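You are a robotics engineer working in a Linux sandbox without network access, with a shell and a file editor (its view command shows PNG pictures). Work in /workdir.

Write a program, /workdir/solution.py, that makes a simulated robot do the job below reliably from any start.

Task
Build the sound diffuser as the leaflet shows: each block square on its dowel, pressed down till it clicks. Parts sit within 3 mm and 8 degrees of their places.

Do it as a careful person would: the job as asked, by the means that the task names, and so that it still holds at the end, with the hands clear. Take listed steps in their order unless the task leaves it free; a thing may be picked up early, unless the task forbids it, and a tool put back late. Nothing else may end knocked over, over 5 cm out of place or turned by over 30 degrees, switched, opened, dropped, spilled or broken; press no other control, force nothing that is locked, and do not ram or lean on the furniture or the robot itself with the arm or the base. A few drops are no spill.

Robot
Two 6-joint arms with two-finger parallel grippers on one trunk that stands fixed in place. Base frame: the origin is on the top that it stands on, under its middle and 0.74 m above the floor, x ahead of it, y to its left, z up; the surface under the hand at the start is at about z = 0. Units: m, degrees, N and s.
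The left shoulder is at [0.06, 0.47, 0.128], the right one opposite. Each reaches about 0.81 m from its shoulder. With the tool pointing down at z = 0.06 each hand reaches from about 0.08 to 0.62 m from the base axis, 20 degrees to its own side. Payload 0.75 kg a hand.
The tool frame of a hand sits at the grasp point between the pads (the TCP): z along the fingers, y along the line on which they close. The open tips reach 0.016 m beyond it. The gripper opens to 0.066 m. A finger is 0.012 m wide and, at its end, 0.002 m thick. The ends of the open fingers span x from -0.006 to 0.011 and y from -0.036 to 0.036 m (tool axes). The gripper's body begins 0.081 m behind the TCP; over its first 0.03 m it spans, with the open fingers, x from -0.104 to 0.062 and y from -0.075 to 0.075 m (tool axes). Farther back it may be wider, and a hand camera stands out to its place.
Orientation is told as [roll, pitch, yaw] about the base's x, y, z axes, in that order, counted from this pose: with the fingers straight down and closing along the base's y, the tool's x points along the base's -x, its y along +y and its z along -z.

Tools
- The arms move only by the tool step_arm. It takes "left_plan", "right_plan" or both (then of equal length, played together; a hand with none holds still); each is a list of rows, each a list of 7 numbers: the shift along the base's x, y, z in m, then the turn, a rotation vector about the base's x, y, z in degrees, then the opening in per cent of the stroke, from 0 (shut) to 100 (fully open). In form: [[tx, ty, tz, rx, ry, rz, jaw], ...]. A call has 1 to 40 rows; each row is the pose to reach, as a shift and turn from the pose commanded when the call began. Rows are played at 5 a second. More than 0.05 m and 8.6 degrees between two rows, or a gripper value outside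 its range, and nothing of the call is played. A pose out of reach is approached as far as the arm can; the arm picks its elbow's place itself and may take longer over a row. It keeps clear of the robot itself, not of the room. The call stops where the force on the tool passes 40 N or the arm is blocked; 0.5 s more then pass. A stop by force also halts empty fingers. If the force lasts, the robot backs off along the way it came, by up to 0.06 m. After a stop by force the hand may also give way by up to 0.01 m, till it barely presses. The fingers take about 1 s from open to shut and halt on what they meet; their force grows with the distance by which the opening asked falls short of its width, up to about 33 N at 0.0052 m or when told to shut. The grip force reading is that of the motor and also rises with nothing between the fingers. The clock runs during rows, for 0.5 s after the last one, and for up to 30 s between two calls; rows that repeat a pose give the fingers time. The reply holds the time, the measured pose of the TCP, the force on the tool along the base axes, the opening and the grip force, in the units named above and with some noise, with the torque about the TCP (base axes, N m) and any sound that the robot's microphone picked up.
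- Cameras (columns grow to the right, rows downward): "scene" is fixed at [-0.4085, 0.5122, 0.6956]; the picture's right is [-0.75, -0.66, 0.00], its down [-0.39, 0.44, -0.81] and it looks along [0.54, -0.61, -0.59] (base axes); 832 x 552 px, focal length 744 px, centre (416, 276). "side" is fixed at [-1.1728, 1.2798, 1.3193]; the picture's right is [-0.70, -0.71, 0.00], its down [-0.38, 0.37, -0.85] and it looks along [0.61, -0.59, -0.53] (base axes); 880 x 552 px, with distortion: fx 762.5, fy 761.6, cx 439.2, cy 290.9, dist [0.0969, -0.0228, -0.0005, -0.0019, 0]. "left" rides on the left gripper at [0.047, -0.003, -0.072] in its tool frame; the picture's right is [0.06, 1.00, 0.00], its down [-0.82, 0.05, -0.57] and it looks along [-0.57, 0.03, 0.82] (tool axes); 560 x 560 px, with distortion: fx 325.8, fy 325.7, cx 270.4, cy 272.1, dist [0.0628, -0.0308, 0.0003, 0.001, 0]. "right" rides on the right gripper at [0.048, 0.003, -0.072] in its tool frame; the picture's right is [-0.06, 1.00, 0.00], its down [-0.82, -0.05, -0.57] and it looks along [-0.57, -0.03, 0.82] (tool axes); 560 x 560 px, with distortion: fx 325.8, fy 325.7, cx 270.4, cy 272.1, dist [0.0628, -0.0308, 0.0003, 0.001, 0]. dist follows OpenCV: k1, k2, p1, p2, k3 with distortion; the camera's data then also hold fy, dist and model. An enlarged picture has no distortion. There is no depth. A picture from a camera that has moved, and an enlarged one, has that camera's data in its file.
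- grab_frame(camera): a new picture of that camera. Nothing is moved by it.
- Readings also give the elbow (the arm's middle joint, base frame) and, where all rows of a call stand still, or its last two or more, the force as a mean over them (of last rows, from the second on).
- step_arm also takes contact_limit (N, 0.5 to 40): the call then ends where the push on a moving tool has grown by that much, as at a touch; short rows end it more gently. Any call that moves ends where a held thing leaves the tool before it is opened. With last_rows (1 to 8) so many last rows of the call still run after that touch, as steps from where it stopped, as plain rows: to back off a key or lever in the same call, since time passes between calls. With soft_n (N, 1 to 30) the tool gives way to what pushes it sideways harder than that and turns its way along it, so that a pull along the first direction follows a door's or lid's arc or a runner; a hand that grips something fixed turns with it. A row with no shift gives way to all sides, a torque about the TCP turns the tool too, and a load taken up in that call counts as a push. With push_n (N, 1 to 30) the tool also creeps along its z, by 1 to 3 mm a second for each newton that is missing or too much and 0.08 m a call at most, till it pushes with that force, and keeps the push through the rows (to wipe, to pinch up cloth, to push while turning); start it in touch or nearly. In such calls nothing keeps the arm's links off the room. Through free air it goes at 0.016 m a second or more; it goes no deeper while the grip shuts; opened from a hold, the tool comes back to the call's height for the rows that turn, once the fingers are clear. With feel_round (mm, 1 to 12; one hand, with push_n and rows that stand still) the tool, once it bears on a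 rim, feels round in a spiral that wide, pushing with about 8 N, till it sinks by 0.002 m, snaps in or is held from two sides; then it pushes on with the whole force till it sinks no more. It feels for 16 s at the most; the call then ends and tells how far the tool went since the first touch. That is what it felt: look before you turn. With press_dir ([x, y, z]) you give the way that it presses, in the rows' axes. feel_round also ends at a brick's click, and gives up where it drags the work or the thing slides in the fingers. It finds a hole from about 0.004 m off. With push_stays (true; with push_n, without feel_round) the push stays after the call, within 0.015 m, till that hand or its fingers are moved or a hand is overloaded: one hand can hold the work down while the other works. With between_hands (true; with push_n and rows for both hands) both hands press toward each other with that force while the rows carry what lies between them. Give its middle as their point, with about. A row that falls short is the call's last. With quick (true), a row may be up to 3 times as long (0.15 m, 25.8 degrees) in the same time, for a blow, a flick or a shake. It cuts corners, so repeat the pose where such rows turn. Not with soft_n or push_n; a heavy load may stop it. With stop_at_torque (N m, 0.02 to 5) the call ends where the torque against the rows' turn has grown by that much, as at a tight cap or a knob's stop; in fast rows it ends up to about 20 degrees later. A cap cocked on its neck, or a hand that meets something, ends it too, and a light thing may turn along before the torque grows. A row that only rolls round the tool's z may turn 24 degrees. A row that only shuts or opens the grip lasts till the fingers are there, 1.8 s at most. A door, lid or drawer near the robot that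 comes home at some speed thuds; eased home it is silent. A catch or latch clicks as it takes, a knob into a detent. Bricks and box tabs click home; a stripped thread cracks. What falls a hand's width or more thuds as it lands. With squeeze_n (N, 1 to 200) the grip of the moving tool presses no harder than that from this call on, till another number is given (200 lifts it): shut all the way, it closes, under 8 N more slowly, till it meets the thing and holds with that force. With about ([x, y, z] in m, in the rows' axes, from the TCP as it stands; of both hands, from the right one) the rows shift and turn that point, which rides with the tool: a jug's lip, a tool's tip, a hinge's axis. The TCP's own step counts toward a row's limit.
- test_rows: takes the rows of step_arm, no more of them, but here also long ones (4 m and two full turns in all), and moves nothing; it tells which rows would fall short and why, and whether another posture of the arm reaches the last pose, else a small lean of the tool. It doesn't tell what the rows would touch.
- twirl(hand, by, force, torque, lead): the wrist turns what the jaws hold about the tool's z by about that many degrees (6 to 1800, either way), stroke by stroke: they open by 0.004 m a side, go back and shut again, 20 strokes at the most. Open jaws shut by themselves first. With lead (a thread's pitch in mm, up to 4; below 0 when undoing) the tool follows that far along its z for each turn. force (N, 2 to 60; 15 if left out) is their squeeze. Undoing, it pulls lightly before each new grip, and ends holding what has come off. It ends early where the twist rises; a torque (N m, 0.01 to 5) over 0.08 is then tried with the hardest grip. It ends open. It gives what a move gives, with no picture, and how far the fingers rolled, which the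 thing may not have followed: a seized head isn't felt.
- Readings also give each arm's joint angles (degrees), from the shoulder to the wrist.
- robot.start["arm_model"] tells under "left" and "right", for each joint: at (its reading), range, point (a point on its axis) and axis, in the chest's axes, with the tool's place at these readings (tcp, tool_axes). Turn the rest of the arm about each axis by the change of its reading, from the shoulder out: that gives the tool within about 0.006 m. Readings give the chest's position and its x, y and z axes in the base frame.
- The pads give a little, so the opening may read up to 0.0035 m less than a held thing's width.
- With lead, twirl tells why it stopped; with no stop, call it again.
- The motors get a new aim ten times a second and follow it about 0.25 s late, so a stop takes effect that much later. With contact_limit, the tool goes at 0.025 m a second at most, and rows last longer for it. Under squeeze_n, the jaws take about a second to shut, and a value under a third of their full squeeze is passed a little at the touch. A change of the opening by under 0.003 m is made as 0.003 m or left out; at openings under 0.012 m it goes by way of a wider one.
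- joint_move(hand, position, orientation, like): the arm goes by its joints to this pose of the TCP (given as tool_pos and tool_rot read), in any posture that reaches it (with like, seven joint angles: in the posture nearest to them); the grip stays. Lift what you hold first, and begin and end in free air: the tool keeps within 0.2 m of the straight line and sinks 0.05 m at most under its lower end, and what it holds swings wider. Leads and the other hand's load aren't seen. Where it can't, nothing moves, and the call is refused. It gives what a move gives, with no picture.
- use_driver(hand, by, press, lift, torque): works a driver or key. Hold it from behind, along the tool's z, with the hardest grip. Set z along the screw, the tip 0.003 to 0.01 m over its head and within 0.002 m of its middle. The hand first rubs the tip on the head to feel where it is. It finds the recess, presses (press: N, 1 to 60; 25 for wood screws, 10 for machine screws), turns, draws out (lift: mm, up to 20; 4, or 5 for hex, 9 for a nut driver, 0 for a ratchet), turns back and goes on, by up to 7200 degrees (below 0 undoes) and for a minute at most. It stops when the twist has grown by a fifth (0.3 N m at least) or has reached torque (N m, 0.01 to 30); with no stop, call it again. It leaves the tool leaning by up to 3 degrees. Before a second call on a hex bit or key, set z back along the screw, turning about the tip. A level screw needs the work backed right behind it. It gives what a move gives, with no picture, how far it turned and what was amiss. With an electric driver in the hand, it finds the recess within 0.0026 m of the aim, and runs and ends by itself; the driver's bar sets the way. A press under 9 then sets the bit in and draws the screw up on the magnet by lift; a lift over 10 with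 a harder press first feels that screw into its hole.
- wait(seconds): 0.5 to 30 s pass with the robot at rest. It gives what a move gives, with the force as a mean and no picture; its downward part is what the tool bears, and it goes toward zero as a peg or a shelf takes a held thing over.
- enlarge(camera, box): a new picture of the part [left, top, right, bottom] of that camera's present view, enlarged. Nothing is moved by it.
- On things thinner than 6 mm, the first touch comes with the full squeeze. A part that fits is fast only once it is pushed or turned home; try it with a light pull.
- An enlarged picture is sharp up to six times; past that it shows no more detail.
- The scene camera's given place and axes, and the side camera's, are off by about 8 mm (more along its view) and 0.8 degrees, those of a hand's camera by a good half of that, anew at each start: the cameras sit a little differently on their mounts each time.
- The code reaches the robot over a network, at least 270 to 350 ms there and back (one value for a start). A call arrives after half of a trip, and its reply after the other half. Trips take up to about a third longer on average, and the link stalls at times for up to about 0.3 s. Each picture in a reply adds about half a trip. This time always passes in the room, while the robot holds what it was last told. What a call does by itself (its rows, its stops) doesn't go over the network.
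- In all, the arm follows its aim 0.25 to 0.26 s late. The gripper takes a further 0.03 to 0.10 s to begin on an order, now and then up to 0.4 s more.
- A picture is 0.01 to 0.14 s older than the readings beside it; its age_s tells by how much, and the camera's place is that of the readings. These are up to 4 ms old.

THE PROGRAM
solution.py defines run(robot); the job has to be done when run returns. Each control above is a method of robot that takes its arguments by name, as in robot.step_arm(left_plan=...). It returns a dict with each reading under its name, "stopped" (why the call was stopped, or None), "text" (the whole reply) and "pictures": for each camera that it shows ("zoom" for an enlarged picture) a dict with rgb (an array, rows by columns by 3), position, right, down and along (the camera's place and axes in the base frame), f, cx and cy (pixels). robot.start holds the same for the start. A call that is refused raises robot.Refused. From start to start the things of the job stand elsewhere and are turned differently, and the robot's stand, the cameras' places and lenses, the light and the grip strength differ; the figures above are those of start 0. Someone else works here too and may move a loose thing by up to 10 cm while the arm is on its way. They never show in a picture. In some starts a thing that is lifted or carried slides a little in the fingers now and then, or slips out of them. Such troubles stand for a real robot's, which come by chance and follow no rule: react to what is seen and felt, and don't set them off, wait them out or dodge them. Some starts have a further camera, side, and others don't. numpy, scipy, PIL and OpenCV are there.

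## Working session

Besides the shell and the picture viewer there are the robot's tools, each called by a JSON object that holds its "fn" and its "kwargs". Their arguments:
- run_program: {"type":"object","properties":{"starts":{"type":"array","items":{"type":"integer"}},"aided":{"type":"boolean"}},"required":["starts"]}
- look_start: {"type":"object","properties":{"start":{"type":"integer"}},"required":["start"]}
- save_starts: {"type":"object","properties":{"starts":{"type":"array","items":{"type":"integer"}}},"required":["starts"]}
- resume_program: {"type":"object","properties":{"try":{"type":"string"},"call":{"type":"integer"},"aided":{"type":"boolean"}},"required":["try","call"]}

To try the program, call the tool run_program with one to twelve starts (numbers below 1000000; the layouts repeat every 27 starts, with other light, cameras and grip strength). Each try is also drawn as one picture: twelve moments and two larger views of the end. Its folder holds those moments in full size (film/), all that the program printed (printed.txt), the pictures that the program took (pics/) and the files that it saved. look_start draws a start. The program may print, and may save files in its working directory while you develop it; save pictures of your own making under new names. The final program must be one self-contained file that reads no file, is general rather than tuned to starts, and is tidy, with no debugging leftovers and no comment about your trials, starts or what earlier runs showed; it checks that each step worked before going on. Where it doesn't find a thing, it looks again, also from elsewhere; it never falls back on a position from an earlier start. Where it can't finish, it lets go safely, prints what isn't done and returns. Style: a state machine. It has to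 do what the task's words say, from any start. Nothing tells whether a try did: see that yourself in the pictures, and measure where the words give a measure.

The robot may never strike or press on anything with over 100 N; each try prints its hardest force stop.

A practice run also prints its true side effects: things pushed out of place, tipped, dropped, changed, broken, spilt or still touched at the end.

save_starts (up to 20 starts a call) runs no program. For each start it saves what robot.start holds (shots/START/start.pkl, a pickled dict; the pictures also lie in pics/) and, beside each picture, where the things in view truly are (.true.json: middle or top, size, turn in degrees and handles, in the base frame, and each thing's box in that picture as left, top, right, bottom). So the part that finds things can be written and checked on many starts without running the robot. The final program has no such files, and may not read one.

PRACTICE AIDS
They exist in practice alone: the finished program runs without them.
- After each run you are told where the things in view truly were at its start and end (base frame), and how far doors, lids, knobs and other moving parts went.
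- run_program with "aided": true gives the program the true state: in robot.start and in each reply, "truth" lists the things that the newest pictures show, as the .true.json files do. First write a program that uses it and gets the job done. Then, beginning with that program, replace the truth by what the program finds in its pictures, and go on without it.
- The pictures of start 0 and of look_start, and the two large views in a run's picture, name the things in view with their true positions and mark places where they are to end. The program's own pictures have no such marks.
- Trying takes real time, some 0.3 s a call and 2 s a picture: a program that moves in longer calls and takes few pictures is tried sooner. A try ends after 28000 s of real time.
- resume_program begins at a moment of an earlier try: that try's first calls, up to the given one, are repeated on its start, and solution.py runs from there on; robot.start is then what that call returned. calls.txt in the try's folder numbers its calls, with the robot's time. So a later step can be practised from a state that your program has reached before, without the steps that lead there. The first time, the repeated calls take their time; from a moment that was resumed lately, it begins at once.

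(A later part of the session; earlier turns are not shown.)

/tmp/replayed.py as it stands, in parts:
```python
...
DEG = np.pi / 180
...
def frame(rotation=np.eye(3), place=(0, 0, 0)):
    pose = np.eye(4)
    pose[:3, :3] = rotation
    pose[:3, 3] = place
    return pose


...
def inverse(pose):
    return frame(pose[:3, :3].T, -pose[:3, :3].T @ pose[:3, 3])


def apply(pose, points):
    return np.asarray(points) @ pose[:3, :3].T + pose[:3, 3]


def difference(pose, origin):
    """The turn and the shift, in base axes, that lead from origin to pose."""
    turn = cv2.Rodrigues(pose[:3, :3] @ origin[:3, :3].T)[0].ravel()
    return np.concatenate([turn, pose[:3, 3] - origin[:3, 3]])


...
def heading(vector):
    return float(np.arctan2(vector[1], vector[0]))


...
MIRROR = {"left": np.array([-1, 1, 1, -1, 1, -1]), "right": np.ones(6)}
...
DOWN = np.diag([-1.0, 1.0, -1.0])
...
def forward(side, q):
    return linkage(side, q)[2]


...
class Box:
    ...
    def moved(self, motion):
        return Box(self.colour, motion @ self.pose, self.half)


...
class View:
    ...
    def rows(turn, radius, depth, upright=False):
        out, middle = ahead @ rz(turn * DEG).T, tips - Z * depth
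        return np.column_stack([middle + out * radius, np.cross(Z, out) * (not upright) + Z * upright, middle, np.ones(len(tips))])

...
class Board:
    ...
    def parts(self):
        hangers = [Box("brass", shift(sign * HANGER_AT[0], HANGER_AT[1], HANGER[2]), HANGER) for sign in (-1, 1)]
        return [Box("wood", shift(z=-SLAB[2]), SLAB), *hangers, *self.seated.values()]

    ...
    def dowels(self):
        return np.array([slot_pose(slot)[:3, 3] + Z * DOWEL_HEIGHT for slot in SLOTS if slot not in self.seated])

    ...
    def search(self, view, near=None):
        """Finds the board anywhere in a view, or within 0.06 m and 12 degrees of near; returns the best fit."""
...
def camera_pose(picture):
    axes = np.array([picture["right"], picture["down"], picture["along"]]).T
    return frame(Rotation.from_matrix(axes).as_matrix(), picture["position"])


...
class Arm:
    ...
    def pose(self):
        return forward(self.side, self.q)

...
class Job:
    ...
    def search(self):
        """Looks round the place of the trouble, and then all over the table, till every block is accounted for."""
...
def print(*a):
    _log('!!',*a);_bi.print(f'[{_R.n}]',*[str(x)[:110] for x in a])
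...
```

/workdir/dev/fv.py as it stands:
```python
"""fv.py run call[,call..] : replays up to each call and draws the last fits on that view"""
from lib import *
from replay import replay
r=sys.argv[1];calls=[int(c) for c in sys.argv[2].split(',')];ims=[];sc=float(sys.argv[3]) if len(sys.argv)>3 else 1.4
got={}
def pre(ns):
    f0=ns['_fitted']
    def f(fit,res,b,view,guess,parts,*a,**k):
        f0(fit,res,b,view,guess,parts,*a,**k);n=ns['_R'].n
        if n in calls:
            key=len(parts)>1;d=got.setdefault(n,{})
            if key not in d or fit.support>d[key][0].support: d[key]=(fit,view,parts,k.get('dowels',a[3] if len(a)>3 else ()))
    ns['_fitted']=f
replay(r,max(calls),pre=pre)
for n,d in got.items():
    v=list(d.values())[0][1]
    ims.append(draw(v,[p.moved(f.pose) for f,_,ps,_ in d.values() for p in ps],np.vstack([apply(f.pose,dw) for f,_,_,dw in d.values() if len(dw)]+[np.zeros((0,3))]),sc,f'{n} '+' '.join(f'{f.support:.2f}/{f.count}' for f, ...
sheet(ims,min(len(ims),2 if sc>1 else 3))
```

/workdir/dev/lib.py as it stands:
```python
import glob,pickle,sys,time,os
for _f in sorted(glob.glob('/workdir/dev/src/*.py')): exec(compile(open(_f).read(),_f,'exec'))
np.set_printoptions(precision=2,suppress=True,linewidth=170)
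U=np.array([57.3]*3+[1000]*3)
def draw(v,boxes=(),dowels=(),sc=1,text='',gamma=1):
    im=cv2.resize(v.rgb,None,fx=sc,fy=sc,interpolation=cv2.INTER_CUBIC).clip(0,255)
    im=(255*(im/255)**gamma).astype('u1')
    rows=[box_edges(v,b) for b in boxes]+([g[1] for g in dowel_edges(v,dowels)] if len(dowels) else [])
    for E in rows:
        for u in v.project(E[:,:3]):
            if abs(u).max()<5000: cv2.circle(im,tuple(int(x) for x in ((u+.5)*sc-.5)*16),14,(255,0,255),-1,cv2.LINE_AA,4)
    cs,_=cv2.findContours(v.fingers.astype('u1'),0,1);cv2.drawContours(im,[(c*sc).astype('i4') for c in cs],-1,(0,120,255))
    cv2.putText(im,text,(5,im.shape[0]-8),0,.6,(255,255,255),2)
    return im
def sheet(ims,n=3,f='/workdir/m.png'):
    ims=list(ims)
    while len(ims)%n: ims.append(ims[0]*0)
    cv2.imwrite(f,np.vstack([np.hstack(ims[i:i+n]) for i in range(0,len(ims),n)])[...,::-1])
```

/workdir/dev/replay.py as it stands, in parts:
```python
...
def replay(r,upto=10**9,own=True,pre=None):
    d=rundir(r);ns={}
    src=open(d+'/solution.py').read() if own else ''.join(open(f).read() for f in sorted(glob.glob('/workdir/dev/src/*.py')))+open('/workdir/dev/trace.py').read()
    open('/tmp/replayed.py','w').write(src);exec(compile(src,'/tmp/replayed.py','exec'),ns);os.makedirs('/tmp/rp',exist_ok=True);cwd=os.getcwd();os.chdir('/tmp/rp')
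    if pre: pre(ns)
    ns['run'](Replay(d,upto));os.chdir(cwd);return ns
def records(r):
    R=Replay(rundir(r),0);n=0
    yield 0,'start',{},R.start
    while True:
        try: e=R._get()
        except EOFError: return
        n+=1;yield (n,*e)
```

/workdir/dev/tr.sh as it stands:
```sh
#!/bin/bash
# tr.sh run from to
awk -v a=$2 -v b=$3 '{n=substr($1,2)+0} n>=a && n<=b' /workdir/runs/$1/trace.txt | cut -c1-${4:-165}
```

View /workdir/m2.png

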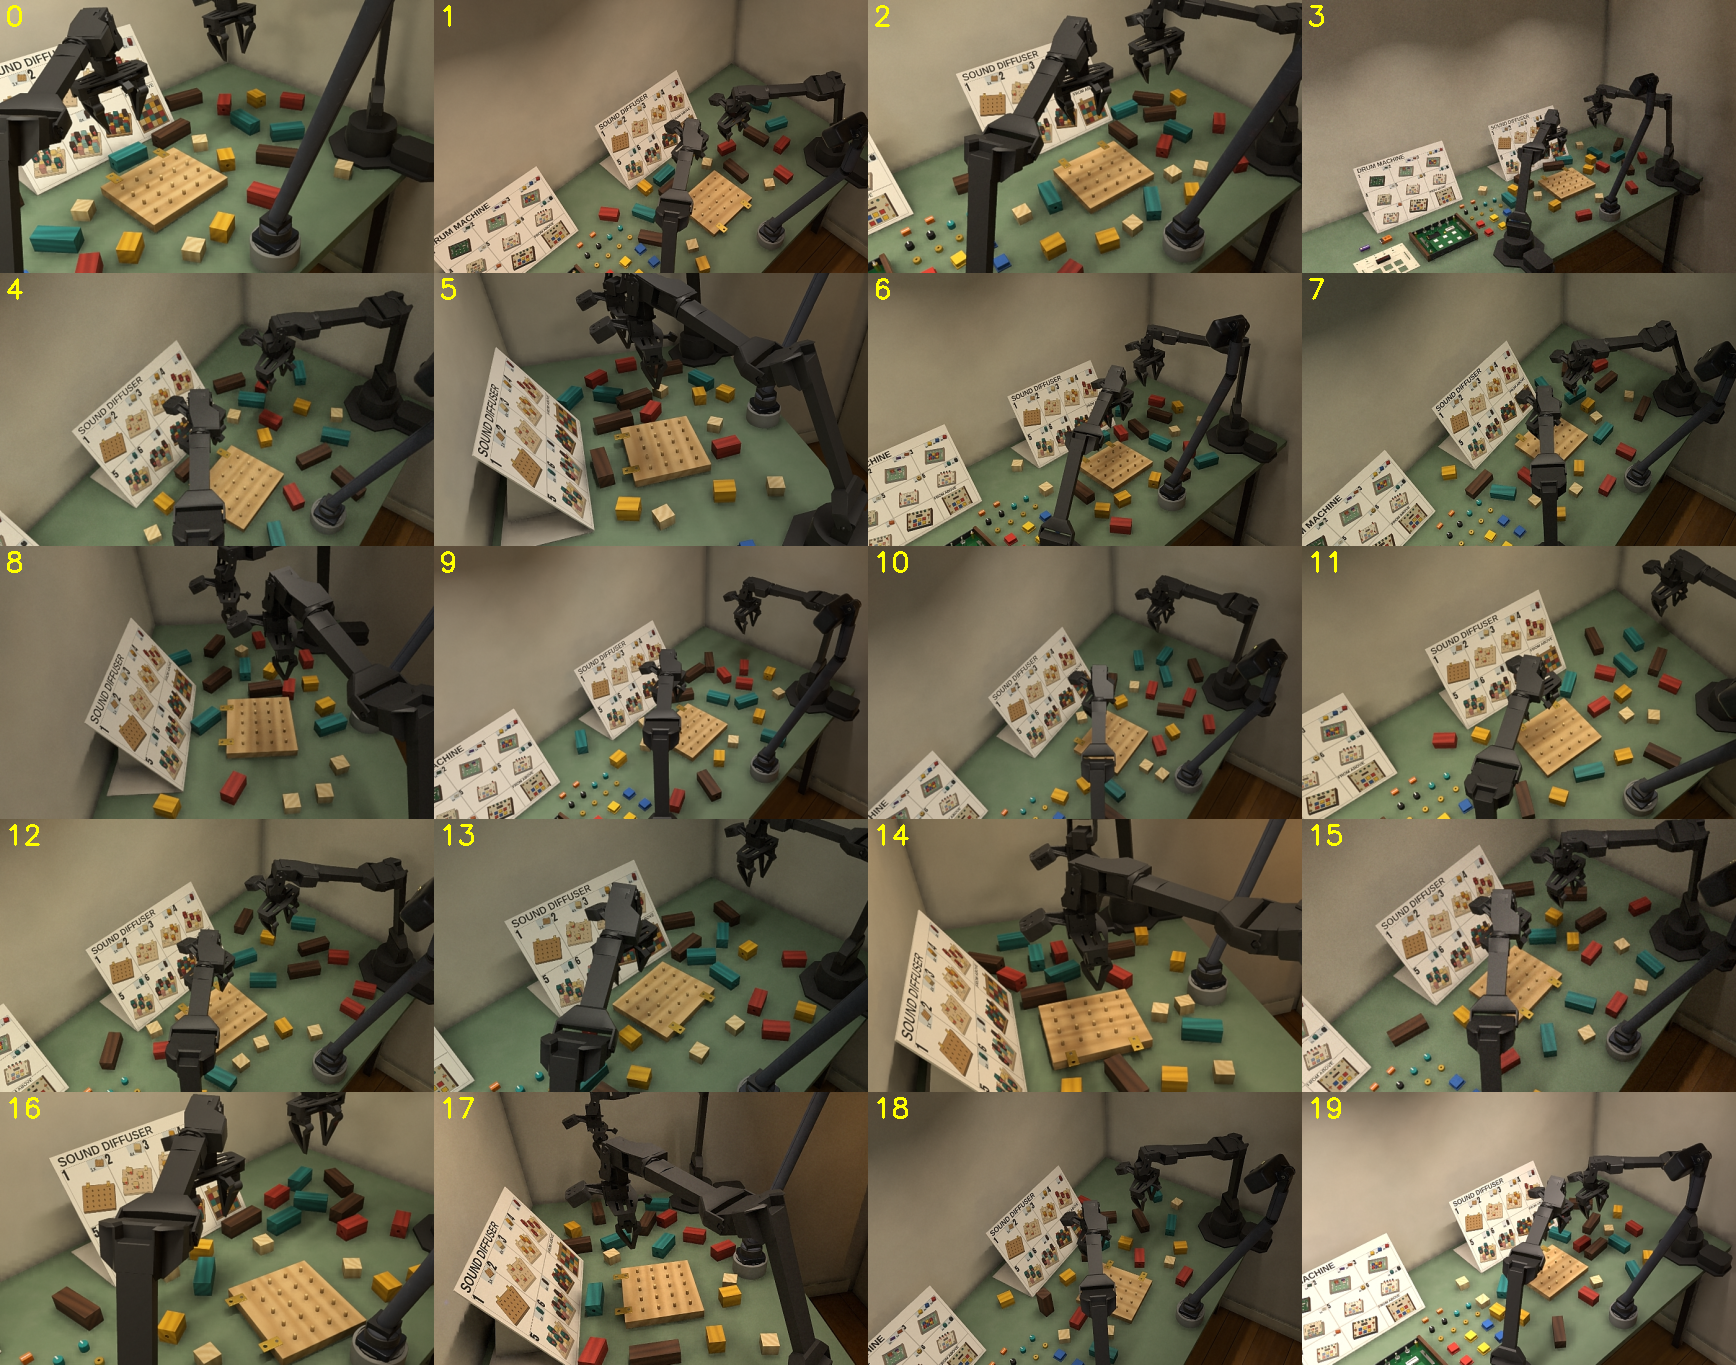

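```bash
cd /workdir/dev; python3 st.py 019; ./tr.sh 019_start0 625 752 | grep -e MOVE -e foot -e '!!' -e SEATED | cut -c1-140; ./tr.sh 019_start14 1000 1135 | grep -e MOVE -e foot -e '!!' -e SEATED| cut -c1-140
```

```text
019_start0 c1 c1 c2 c3 y2 y2 y2 y12 r2 r2 r2 r22! r3 t2 t2 t3 t2
019_start1 
019_start14 c3 c2 c1 c1 y2 y7 y4 y2 r3 r2 r3 r3 t3 t2 t3 t3 b2 b3 b2 b15! b15
019_start2 c1 c1 c1 c3 y3 y2 y4 y5 r2 r4
019_start3 c1 c4 c4
019_start7 c1 c1 c3 c1 y2 y2 y4 y3 r3 r2 r6 r2 t2 t8 t2 t3 b11 b2 b3 b4
force [15.2 17.5 18.5 20.  25.6] Counter({1: 57, 2: 12})
seatcream 18 [-0.4  0.2  0.2] [1.3 1.1 0.5] [2.8 1.7 1. ]
seatyellow 16 [-0.3 -0.3  0.1] [1.1 1.3 0.5] [1.8 2.1 1. ]
seatred 14 [-0.6 -0.1 -0.2] [0.8 0.8 0.5] [1.9 1.4 1.1]
seatteal 12 [-0.1  0.4 -0.1] [0.7 0.9 0.4] [1.5 2.1 0.9]
seatbrown 8 [-0.1  0.3 -0.1] [1.4 0.9 0.5] [2.4 1.8 0.9]
in  [ 4 18 28 16  3  0  0] z [3.  4.8 8.4]
out [11 19 26 21 14 17  7] z [ 0  4  9 68 34  0  0  0]
[644 1306]    foot [-0.9 -1.4 49. ]
[649 1313]    foot [ 0.4 -1.  48.7]
[654 1320]    foot [-0.2 -0.1 49.1]
[658 1326]    foot [ 0.3  1.2 49.9]
[664 1335]    foot [-1.2  0.5 49.8]
[668 1341]    foot [ 1.  -2.1 49.3]
[674 1350]    foot [ 0.   1.9 50. ]
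[678 1356]    foot [ 1.1 -0.5 38.5]
[681 1360]    foot [-0.5 -0.  12.2]
[687 1369]    foot [ 0.1  0.1 12.1]
[693 1378]    foot [ 0.5  0.  12.4]
[699 1387]    foot [ 0.  -0.3 12.3]
[703 1392]    foot [-0.2 -0.4 12.2]
[708 1400]    foot [ 0.9 -0.6 12.3]
[714 1408]    foot [ 0.2  0.2 12.3]
[719 1416]    foot [-1.1 -0.7 12.1]
[725 1424]    foot [ 1.6  0.  12.7]
[731 1433]    foot [-2.   0.2 12.7]
[734 1438]    foot [ 0.4 -0.3 12.7]
[740 1446]    foot [ 0.6 -0.6 12.3]
[746 1455]    foot [-2.2 -0.2 12.6]
[752 1464]    foot [ 2.5 -0.2 12.8]
[752 1464] !! insert: the red block doesn't go down
[1003 2119]    foot [ 1.2 -0.3 -0.4]
[1003 2119] SEATED brown [ 1.2 -0.3 -0.4] [-0.9 -0.  -0.3]
[1006 2126] MOVE brown [406 -96  18] z[-1.   -0.01 -0.  ] yaw-179 h1.1 right lean-75 d12 0.55 3.08 None [ 212. -132.   55.] cpu176
[1010 2140] MOVE brown [408 -98  19] z[1.   0.01 0.  ] yaw1 h0.5 right lean-66 d42 0.7 2.95 None [ 348. -128.   55.] cpu177
[1012 2144] MOVE brown [408 -98  20] z[1.   0.01 0.  ] yaw1 h2.3 right lean-66 d42 0.69 2.95 None [ 348. -128.   55.] cpu179
[1028 2185] MOVE brown [ 349 -129   55] z[0. 0. 1.] yaw-60 h3.6 left lean33 d14 0.18 0.33 (1, 1) [275.9  58.8  83.9] cpu179
[1045 2221]    foot [-0.8 -0.5 81.3]
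[1050 2231]    foot [ 3.2 -1.9 11.4]
[1056 2240]    foot [ 2.   0.3 11.2]
[1062 2250]    foot [ 0.8 -0.5 11.4]
[1068 2259]    foot [ 1.   1.  11.7]
[1074 2269]    foot [ 0.5 -0.2 11.3]
[1080 2278]    foot [ 1.2 -0.5 11.6]
[1086 2288]    foot [ 0.6  1.6 11.6]
[1092 2298]    foot [ 0.8 -2.4 11.3]
[1097 2306]    foot [ 2.6  0.4 11.5]
[1103 2315]    foot [ 0.8  1.2 11.5]
[1109 2325]    foot [ 1.4 -0.9 11.5]
[1115 2334]    foot [ 0.4  1.6 11.4]
[1121 2344]    foot [ 0.7  0.8 11.5]
[1125 2351]    foot [ 1.2 -1.8 11.2]
[1125 2351] !! insert: the brown block doesn't go down
[1127 2354] !! set_down: no free way for the left arm
[1135 2371] MOVE brown [ 351 -129   55] z[0. 0. 1.] yaw-90 h4.3 right lean40 d13 0.34 0.42 (1, 1) [275.1  58.1  83.8] cpu193
```

```bash
cd /workdir/dev; ./tr.sh 019_start0 615 700 | cut -c1-140; python3 fv.py 019_start0 679,683,695,710 1.5
```

```text
[615 1250]    settle 0 1.11
[618 1253]  hold fits1 sup1.00 n86 [ 0.2 -0.2 -0.3 -1.8  0.2 -0.9]
[620 1260]  hold fits1 sup1.00 n86 [ 0.1  0.3 -0.1  0.1  0.  -0.1]
[624 1268] MOVE red [ 368 -388   35] z[0. 0. 1.] yaw90 h4.5 right lean18 d16 0.11 0.2 (2, 4) [295.4 -71.5  63.9] cpu112
[627 1274]  seen fits2 sup0.98 n50 [-0.2  0.   0.3  0.5 -1.6  0.1] 2.3
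[632 1283]    settle 3 0.58
[635 1286]  hold fits1 sup0.98 n84 [-0.5  0.5  0.1 -1.5  0.3 -0.9]
[638 1296]  hold fits1 sup1.00 n86 [ 0.1 -0.1  0.   0.   0.  -0.1]
[638 1296]  board fits7 sup0.82 n147 [-0.1 -0.1  0.   0.7  1.6  0.1]
[640 1298]  hold fits1 sup0.99 n85 [ 0.  0. -0. -0. -0.  0.]
[640 1298]  board fits7 sup0.81 n139 [ 0.   0.1 -0.1  0.   0.1  0.2]
[643 1304]    settle 3 0.7
[644 1306]    foot [-0.9 -1.4 49. ]
[646 1307]  hold fits1 sup0.94 n83 [-0.2  1.8  0.4  0.6  0.1 -0.4]
[646 1307]  board fits7 sup0.83 n130 [ 0.1 -0.   0.1 -0.1 -0.   0.1]
[648 1311]    settle 2 0.69
[649 1313]    foot [ 0.4 -1.  48.7]
[651 1314]  hold fits1 sup0.98 n86 [-0.1  2.1  0.1  0.6  0.1 -0.4]
[651 1314]  board fits7 sup0.77 n129 [-0.1 -0.1 -0.1  0.3  0.2 -0.2]
[653 1318]    settle 2 0.61
[654 1320]    foot [-0.2 -0.1 49.1]
[656 1322]  hold fits1 sup0.99 n87 [-0.1  1.6  0.2  0.5  0.1 -0.3]
[656 1322]  board fits7 sup0.79 n124 [ 0.1  0.1  0.1 -0.2 -0.3 -0.2]
[657 1324]    settle 1 0.82
[658 1326]    foot [ 0.3  1.2 49.9]
[660 1328]  hold fits1 sup1.00 n89 [ 0.   0.4 -0.   0.1 -0.  -0.1]
[660 1328]  board fits7 sup0.79 n125 [-0.  -0.1 -0.1 -0.1  0.1  0.2]
[663 1333]    settle 3 0.74
[664 1335]    foot [-1.2  0.5 49.8]
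[666 1336]  hold fits1 sup1.00 n89 [ 0. -0. -0. -0. -0.  0.]
[666 1336]  board fits7 sup0.71 n117 [-0.   0.  -0.  -0.1 -0.  -0.5]
[667 1339]    settle 1 0.23
[668 1341]    foot [ 1.  -2.1 49.3]
[670 1342]  hold fits1 sup1.00 n91 [-0.   2.8  0.   0.7  0.  -0.6]
[670 1342]  board fits7 sup0.75 n116 [0.1 0.  0.1 0.1 0.1 0.4]
[673 1348]    settle 3 0.48
[674 1350]    foot [ 0.   1.9 50. ]
[676 1351]  hold fits1 sup1.00 n90 [ 0.1  0.6  0.1  0.1 -0.  -0.1]
[676 1351]  board fits7 sup0.76 n130 [-0.  -0.2 -0.1  0.1 -0.   0. ]
[677 1354]    settle 1 0.55
[678 1356]    foot [ 1.1 -0.5 38.5]
[680 1357]  hold fits1 sup0.98 n59 [ 0.1 -0.  -0.  -0.1 -0.1  0.1]
[680 1357]  board fits7 sup0.67 n108 [-0.  -0.  -0.2  0.3 -0.  -0.4]
[680 1357]    settle 0 0.65
[681 1360]    foot [-0.5 -0.  12.2]
[683 1362]  hold fits1 sup0.97 n58 [ 0. -0.  0. -0. -0.  0.]
[683 1362]  board fits7 sup0.63 n99 [ 0.  -0.   0.  -0.1  0.1  0.1]
[686 1367]    settle 3 0.26
[687 1369]    foot [ 0.1  0.1 12.1]
[689 1371]  hold fits1 sup1.00 n61 [-0.  -0.6 -0.2 -0.2  0.   0. ]
[689 1371]  board fits7 sup0.68 n108 [ 0.1 -0.1  0.1 -0.1 -0.2 -0.1]
[692 1376]    settle 3 0.66
[693 1378]    foot [ 0.5  0.  12.4]
[695 1379]  hold fits1 sup0.98 n60 [-0.1 -0.5 -0.1 -0.2  0.   0. ]
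[695 1379]  board fits7 sup0.68 n106 [-0.1  0.2 -0.1 -0.1  0.2 -0. ]
[698 1385]    settle 3 0.65
[699 1387]    foot [ 0.  -0.3 12.3]
[184] approach: no free way for the left arm
[278] approach: no free way for the left arm
[357] approach: no free way for the left arm
[441] approach: no free way for the right arm
[537] approach: no free way for the right arm
[601] approach: no free way for the right arm
seated 11 cpu 109
```

View /workdir/m.png

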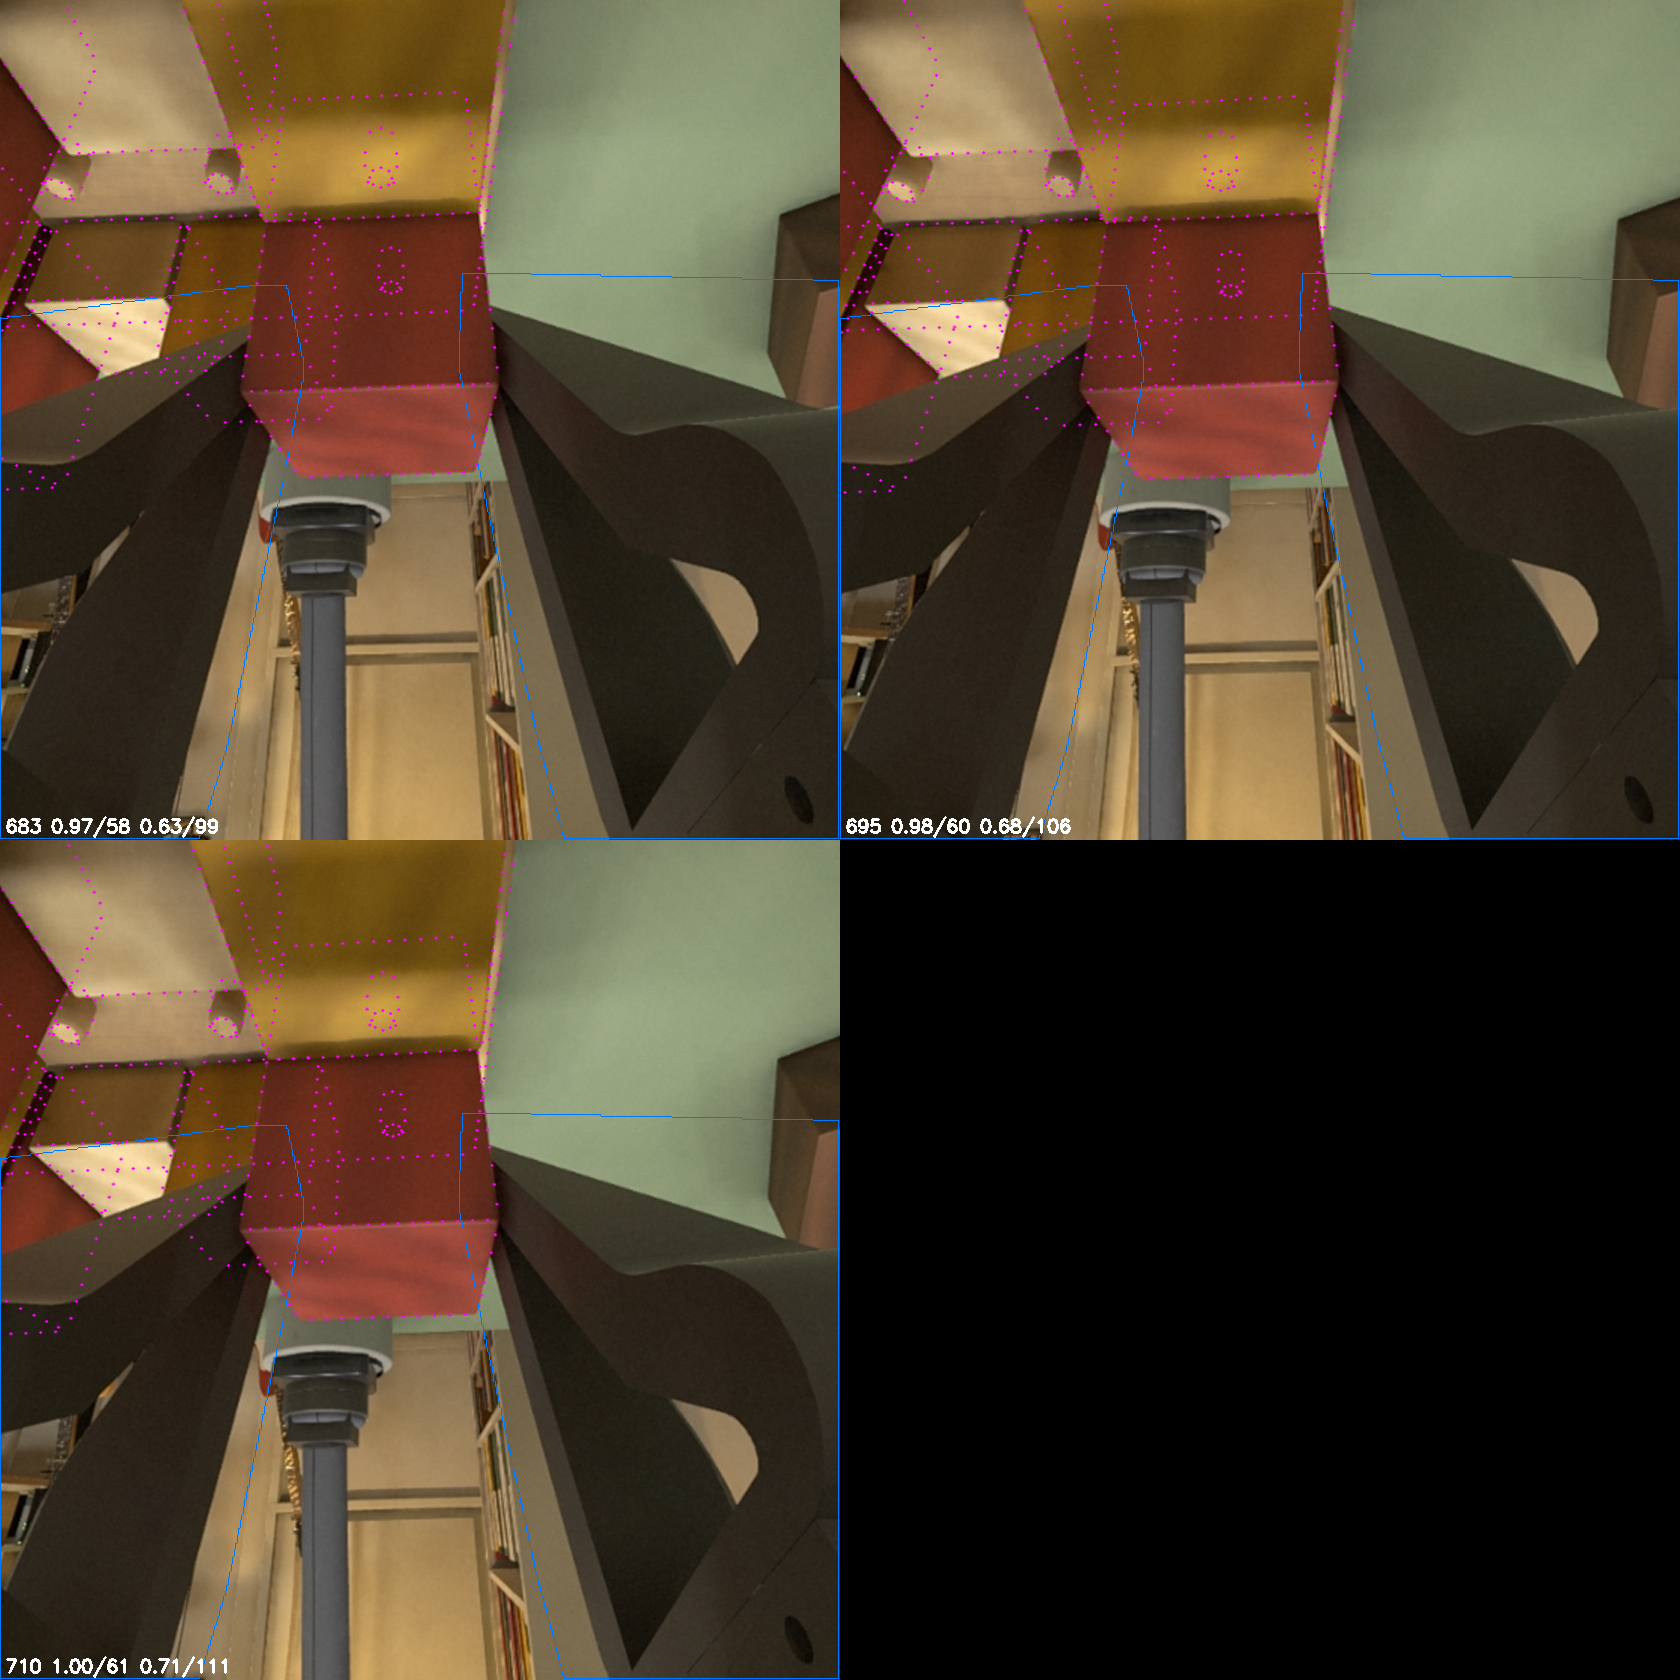

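```bash
cd /workdir/dev; cat > t14.py <<'E'
import sys,re,glob,numpy as np,collections
np.set_printoptions(precision=1,suppress=True,linewidth=150)
for f in sorted(glob.glob(f'/workdir/runs/{sys.argv[1]}*/trace.txt')):
    T=open(f).read().split('MOVE')[1:];rows=collections.defaultdict(list)
    for t in T:
        se=re.search(r'SEATED (\w+) \[(.*?)\] \[(.*?)\]',t)
        if not se: continue
        side,lean=re.search(r'(left|right) lean(-?\d+)',t).groups()
        o=np.array(se[2].split(),float);x=np.array(se[3].split(),float)[:2];x/=np.linalg.norm(x)
        n=len(re.findall(r' foot \[',t))-1
        feet=[np.array(x_.split(),float) for x_ in re.findall(r' foot \[(.*?)\]',t)];i=feet[-2]
        rows[side].append(f'{se[1][0]}{lean}/{n}({o[:2]@x:.1f},{o[1]*x[0]-o[0]*x[1]:.1f},{o[2]:.1f}|{i[:2]@x:.1f},{i[1]*x[0]-i[0]*x[1]:.1f})')
    for s in rows: print(f.split('/')[3][4:],s,' '.join(rows[s]))
E
python3 t14.py 019
```

```text
start0 right c18/1(-0.9,-0.7,0.7|-0.8,-0.8) c18/3(-1.0,-1.1,1.0|-1.0,-1.1) y18/2(-0.8,-1.3,1.0|-0.7,-0.9) y18/2(-1.8,-1.2,-0.1|-0.5,-0.8) y10/12(-1.9,-0.9,-0.4|-2.0,-1.0) r26/2(-0.9,-0.8,0.7|-1.1,-0.6) r18/2(-1.3,-0.5,-0.2|-1.1,-1.0) r18/3(-0.2,0.4,0.0|-0.2,-0.1) t18/2(-1.0,-0.4,0.4|-0.6,-0.2) t18/2(-0.9,-0.2,0.0|-0.9,0.2) t18/2(-1.3,0.2,-0.3|-1.5,0.3)
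start0 left c18/1(-2.0,-1.1,0.7|-1.5,-0.5) c18/2(-1.8,-0.9,-0.2|-1.8,-0.9) y18/2(-1.8,-0.4,0.1|-1.3,-0.9) r18/2(-1.0,0.0,-0.1|-0.8,-0.1) t18/3(-0.7,-0.1,-0.1|-0.8,-0.2)
start14 right c18/3(0.3,-1.1,0.1|0.8,-1.4) c26/2(-0.7,-1.1,-0.3|0.1,-1.1) y10/4(0.0,-2.1,-0.1|-0.4,-1.5) y18/2(-1.1,-0.1,-0.9|-0.5,0.3) r18/3(0.8,-1.0,-1.1|1.1,-1.2) r18/3(1.0,-0.8,-0.8|0.9,-0.9) r18/3(0.3,-1.2,-0.8|0.6,-1.3) t18/3(0.6,-1.2,-0.7|0.4,-1.1) t18/3(0.6,-1.2,-0.5|1.1,-0.9) t18/3(0.4,-0.8,-0.3|0.1,-0.7) b18/2(-0.4,-0.3,-0.1|-0.7,0.3) b40/3(-0.6,-1.0,-0.7|-0.5,-0.7) b40/15(-2.4,-0.4,-0.5|-1.6,0.1)
start14 left c18/1(-1.1,-1.6,-0.6|-1.1,-1.9) c18/1(-1.2,-1.2,-0.3|-1.3,-1.2) y18/2(-1.3,-1.4,-0.4|-1.1,-0.9) y10/7(0.7,-1.7,-0.2|0.2,-0.6) r18/2(0.2,-1.2,0.0|-0.5,-0.9) t18/2(-0.2,-1.5,-0.3|-0.1,-1.3) b18/2(-1.2,0.3,-0.4|-0.8,0.1)
start2 right c18/1(-0.8,1.6,0.5|-0.9,1.1) c18/1(-2.8,1.1,-0.2|-0.9,1.3) c18/1(-1.1,1.4,-0.1|-0.3,1.1) y18/3(-1.2,1.9,1.0|-0.6,1.1) y18/2(-1.2,1.4,0.4|-0.8,1.2) y18/4(0.1,1.6,-0.2|0.1,1.3) y18/5(-1.0,1.8,-0.6|-0.3,1.0) r18/2(-0.6,1.4,-0.4|-0.8,1.3)
start2 left c18/3(0.1,1.7,-0.2|0.3,1.1) r18/4(0.7,1.2,0.1|0.9,1.7)
start3 right c18/1(0.3,1.2,0.4|0.1,0.7)
start3 left c18/4(0.5,-0.4,0.1|1.5,-0.2)
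start7 right c18/1(-1.3,0.5,0.0|-0.8,0.9) c26/1(-1.4,1.1,0.7|-1.4,0.9) c26/1(-1.6,1.2,0.7|-1.5,0.9) y18/2(-1.0,1.0,0.7|-0.9,0.7) y18/2(-1.3,0.7,0.3|-1.3,0.9) r18/2(-1.3,1.0,-0.3|-1.4,0.9) r18/6(0.2,1.9,0.0|-0.2,1.3) t26/2(-0.3,-0.2,-0.3|-0.3,-0.0) t40/3(-2.1,0.6,0.2|-0.8,0.5) b18/11(-0.9,1.2,0.1|-0.4,1.0) b33/2(-1.1,1.0,0.9|-0.6,0.5) b33/4(-2.4,0.7,-0.2|0.3,0.5)
start7 left c18/3(-0.3,1.2,0.8|-0.2,0.8) y18/4(-0.1,1.0,0.3|-0.1,1.2) y18/3(0.4,1.3,0.2|-0.3,1.3) r18/3(-0.4,1.1,0.2|0.0,1.4) r18/2(-0.8,-0.1,0.2|-0.4,0.0) t18/2(-1.1,-0.1,0.3|-0.7,-0.4) t18/8(0.7,0.4,0.9|0.3,-0.0) b18/3(-0.2,1.8,0.1|0.8,0.4)
```

```bash
cd /workdir/dev; cat > t15.py <<'E'
from lib import *
from replay import records
def tp(rep,s): return frame(Rotation.from_euler("xyz", rep[f"{s}_tool_rot"], degrees=True).as_matrix() @ DOWN, rep[f"{s}_tool_pos"])
for r in ('019_start0','019_start2','019_start7','019_start14'):
    D={'left':[],'right':[]}
    for n,name,kw,rep in records(r):
        if isinstance(rep,str): continue
        if n==0:
            M={s:inverse(tp(rep,s))@camera_pose(rep['pictures'][s]) for s in D}
            print(r,{k:v for k,v in rep['pictures']['left'].items() if k in('f','fy','cx','cy','dist')})
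        elif name=='grab_frame':
            s=kw['camera'];m=inverse(tp(last,s))@camera_pose(rep['pictures'][s]);D[s].append(difference(m@inverse(M[s]),np.eye(4))*U)
            keys=list(rep)
        if 'left_tool_pos' in rep: last=rep
        if n>500: break
    for s in D: print('  ',s,len(D[s]),np.median(D[s],0),np.std(D[s],0))
print(keys)
E
python3 t15.py
```

```text
019_start0 {'f': 325.8, 'cx': 270.4, 'cy': 272.1, 'fy': 325.7, 'dist': array([ 0.06, -0.03,  0.  ,  0.  ,  0.  ])}
   left 53 [ 0.01 -0.08  0.02  0.72 -0.59  0.03] [0.06 0.08 0.05 0.7  0.56 0.27]
   right 79 [-0.02 -0.08  0.06  0.53 -0.93  0.22] [0.06 0.07 0.04 0.53 0.54 0.23]
019_start2 {'f': 325.8, 'cx': 270.4, 'cy': 272.1, 'fy': 325.7, 'dist': array([ 0.06, -0.03,  0.  ,  0.  ,  0.  ])}
   left 49 [-0.05 -0.01  0.01 -0.91  1.18  0.45] [0.05 0.06 0.03 0.8  0.61 0.44]
   right 78 [-0.04  0.03 -0.03 -0.04  1.43 -0.1 ] [0.06 0.06 0.04 0.63 0.63 0.29]
019_start7 {'f': 325.8, 'cx': 270.4, 'cy': 272.1, 'fy': 325.7, 'dist': array([ 0.06, -0.03,  0.  ,  0.  ,  0.  ])}
   left 68 [-0.01  0.02  0.   -0.14  1.15  0.36] [0.06 0.04 0.03 0.57 0.64 0.26]
   right 57 [ 0.01 -0.02 -0.03  0.15  0.71 -0.16] [0.07 0.06 0.03 0.59 0.43 0.39]
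019_start14 {'f': 325.8, 'cx': 270.4, 'cy': 272.1, 'fy': 325.7, 'dist': array([ 0.06, -0.03,  0.  ,  0.  ,  0.  ])}
   left 48 [-0.02 -0.05 -0.   -0.11 -1.05 -0.14] [0.07 0.07 0.04 0.79 0.67 0.36]
   right 87 [ 0.01 -0.11  0.02 -0.28 -1.53 -0.17] [0.06 0.08 0.04 0.59 0.58 0.25]
['stopped', 'text', 'taken', 'pictures']
```

```bash
cd /workdir/dev; cat > t15.py <<'E'
from lib import *
from replay import records
def tp(rep,s): return frame(Rotation.from_euler("xyz", rep[f"{s}_tool_rot"], degrees=True).as_matrix() @ DOWN, rep[f"{s}_tool_pos"])
for r in ('019_start0','019_start2','019_start7','019_start14'):
    D={'left':[],'right':[]}
    for n,name,kw,rep in records(r):
        if isinstance(rep,str): continue
        if name=='grab_frame':
            s=kw['camera'];D[s].append((tp(last,s),camera_pose(rep['pictures'][s]),last[f'{s}_joint angles']))
        if 'left_tool_pos' in rep: last=rep
        if n==0: print(r,rep['chest position'],rep['pictures']['left']['position'],rep['pictures']['left']['right'],rep['left_tool_pos'])
        if n>500: break
    for s in D:
        A=np.vstack([np.hstack([t[:3,:3],np.eye(3)]) for t,c,_ in D[s]]);y=np.concatenate([c[:3,3]-t[:3,3] for t,c,_ in D[s]])
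        x=np.linalg.lstsq(A,y,rcond=None)[0];print('  ',s,x*1e3,'res',(A@x-y).reshape(-1,3).std(0)*1e3)
        e=np.array([difference(t,forward(s,np.delete(q,2)*DEG*MIRROR[s]))*U for t,c,q in D[s]]);print('      tool-fk',e.mean(0),e.std(0))
E
python3 t15.py
```

```text
019_start0 [0.0002, -0.0, 0.1279] [0.3  0.08 0.29] [-0.05  1.    0.02] [0.3436, 0.0786, 0.2159]
   left [ 47.49  -2.83 -71.48   0.14   0.87   0.07] res [0.17 0.17 0.16]
      tool-fk [-0.01  0.    0.03 -0.02 -0.04 -0.07] [0.05 0.05 0.05 0.25 0.21 0.23]
   right [ 47.49   2.85 -71.62   0.65   0.43  -0.28] res [0.17 0.22 0.16]
      tool-fk [ 0.01  0.   -0.04  0.01  0.01  0.  ] [0.05 0.06 0.06 0.26 0.25 0.31]
019_start2 [0.0, 0.0001, 0.1279] [0.23 0.06 0.34] [-0.05  1.    0.02] [0.2816, 0.063, 0.2707]
   left [ 47.45  -2.82 -71.61  -0.06  -1.21  -0.04] res [0.17 0.18 0.17]
      tool-fk [-0.03 -0.01  0.04  0.03 -0.07  0.07] [0.07 0.06 0.05 0.28 0.21 0.28]
   right [ 47.47   2.84 -71.62  -0.73  -0.69  -0.34] res [0.23 0.19 0.2 ]
      tool-fk [ 0.02  0.02 -0.04 -0.02  0.04 -0.03] [0.06 0.05 0.05 0.27 0.23 0.32]
019_start7 [0.0, 0.0, 0.128] [0.28 0.13 0.29] [-0.05  1.    0.02] [0.3252, 0.136, 0.2172]
   left [ 47.5   -2.88 -71.56   0.45  -0.88   0.02] res [0.18 0.16 0.15]
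      tool-fk [-0.02  0.01  0.05  0.05  0.01  0.02] [0.04 0.06 0.05 0.23 0.26 0.33]
   right [ 47.49   2.82 -71.57  -0.25  -0.73  -0.23] res [0.2  0.21 0.31]
      tool-fk [ 0.01  0.   -0.04  0.02 -0.   -0.09] [0.06 0.05 0.05 0.24 0.23 0.29]
019_start14 [-0.0001, 0.0, 0.128] [0.28 0.13 0.29] [-0.06  1.    0.02] [0.3273, 0.1323, 0.2183]
   left [ 47.47  -2.83 -71.57  -0.66   0.75   0.04] res [0.21 0.17 0.27]
      tool-fk [-0.02 -0.    0.04 -0.02 -0.03  0.06] [0.07 0.06 0.05 0.26 0.19 0.29]
   right [ 46.48   2.82 -70.2    0.02   0.83  -0.31] res [0.15 0.22 0.17]
      tool-fk [ 0.    0.02 -0.03 -0.01  0.    0.01] [0.06 0.06 0.05 0.29 0.22 0.3 ]
```

```bash
cd /workdir/dev
cat > t16.py <<'E'
from lib import *
from replay import replay
ims=[]
def pre(ns):
    o=ns['Board'].search
    def s(B,v,near=None):
        f=o(B,v,near);print(ns['_R'].n,v.side,near is None,round(f.support,2),f.count,f.pose[:3,3]*1e3,round(heading(f.pose[:3,0])/DEG))
        if len(ims)<3: ims.append(draw(v,[p.moved(f.pose) for p in B.parts()],apply(f.pose,B.dowels()),1.1))
        return f
    ns['Board'].search=s
for r in sys.argv[2:]:
    print(r);replay(r,int(sys.argv[1]),pre=pre)
sheet(ims,3)
E
python3 t16.py 8 019_start1; ./tr.sh 019_start1 0 8; python3 t16.py 70 019_start3 | awk '{print $4,$5}' | tr '\n' ';';  python3 t16.py 70 019_start7 | awk '{print $4,$5}' | tr '\n' ';'; python3 t16.py 8 019_start1 >/dev/null
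```

```text
019_start1
4 left True 0.9 221 [241.54  20.73  40.24] 91
6 left False 0.79 118 [280.93  47.35  38.94] 92
[6] study: the left arm saw the board too seldom
seated 0 cpu 2
[6 16] !! study: the left arm saw the board too seldom
 ;0.96 244;0.82 144;0.95 207;0.98 220;0.9 218;0.71 132;0.93 259;0.97 232;0.82 206;0.89 210;0.98 224;0.95 207;0.76 218;0.93 238;0.93 243;0.93 199;16 ; ;0.87 229;0.82 220;0.97 212;0.78 159;0.94 220;0.95 208;0.93 190;0.95 222;0.93 151;0.96 244;0.78 166;0.96 193;0.93 153;0.99 230;0.98 214;0.87 218;15 ;
```

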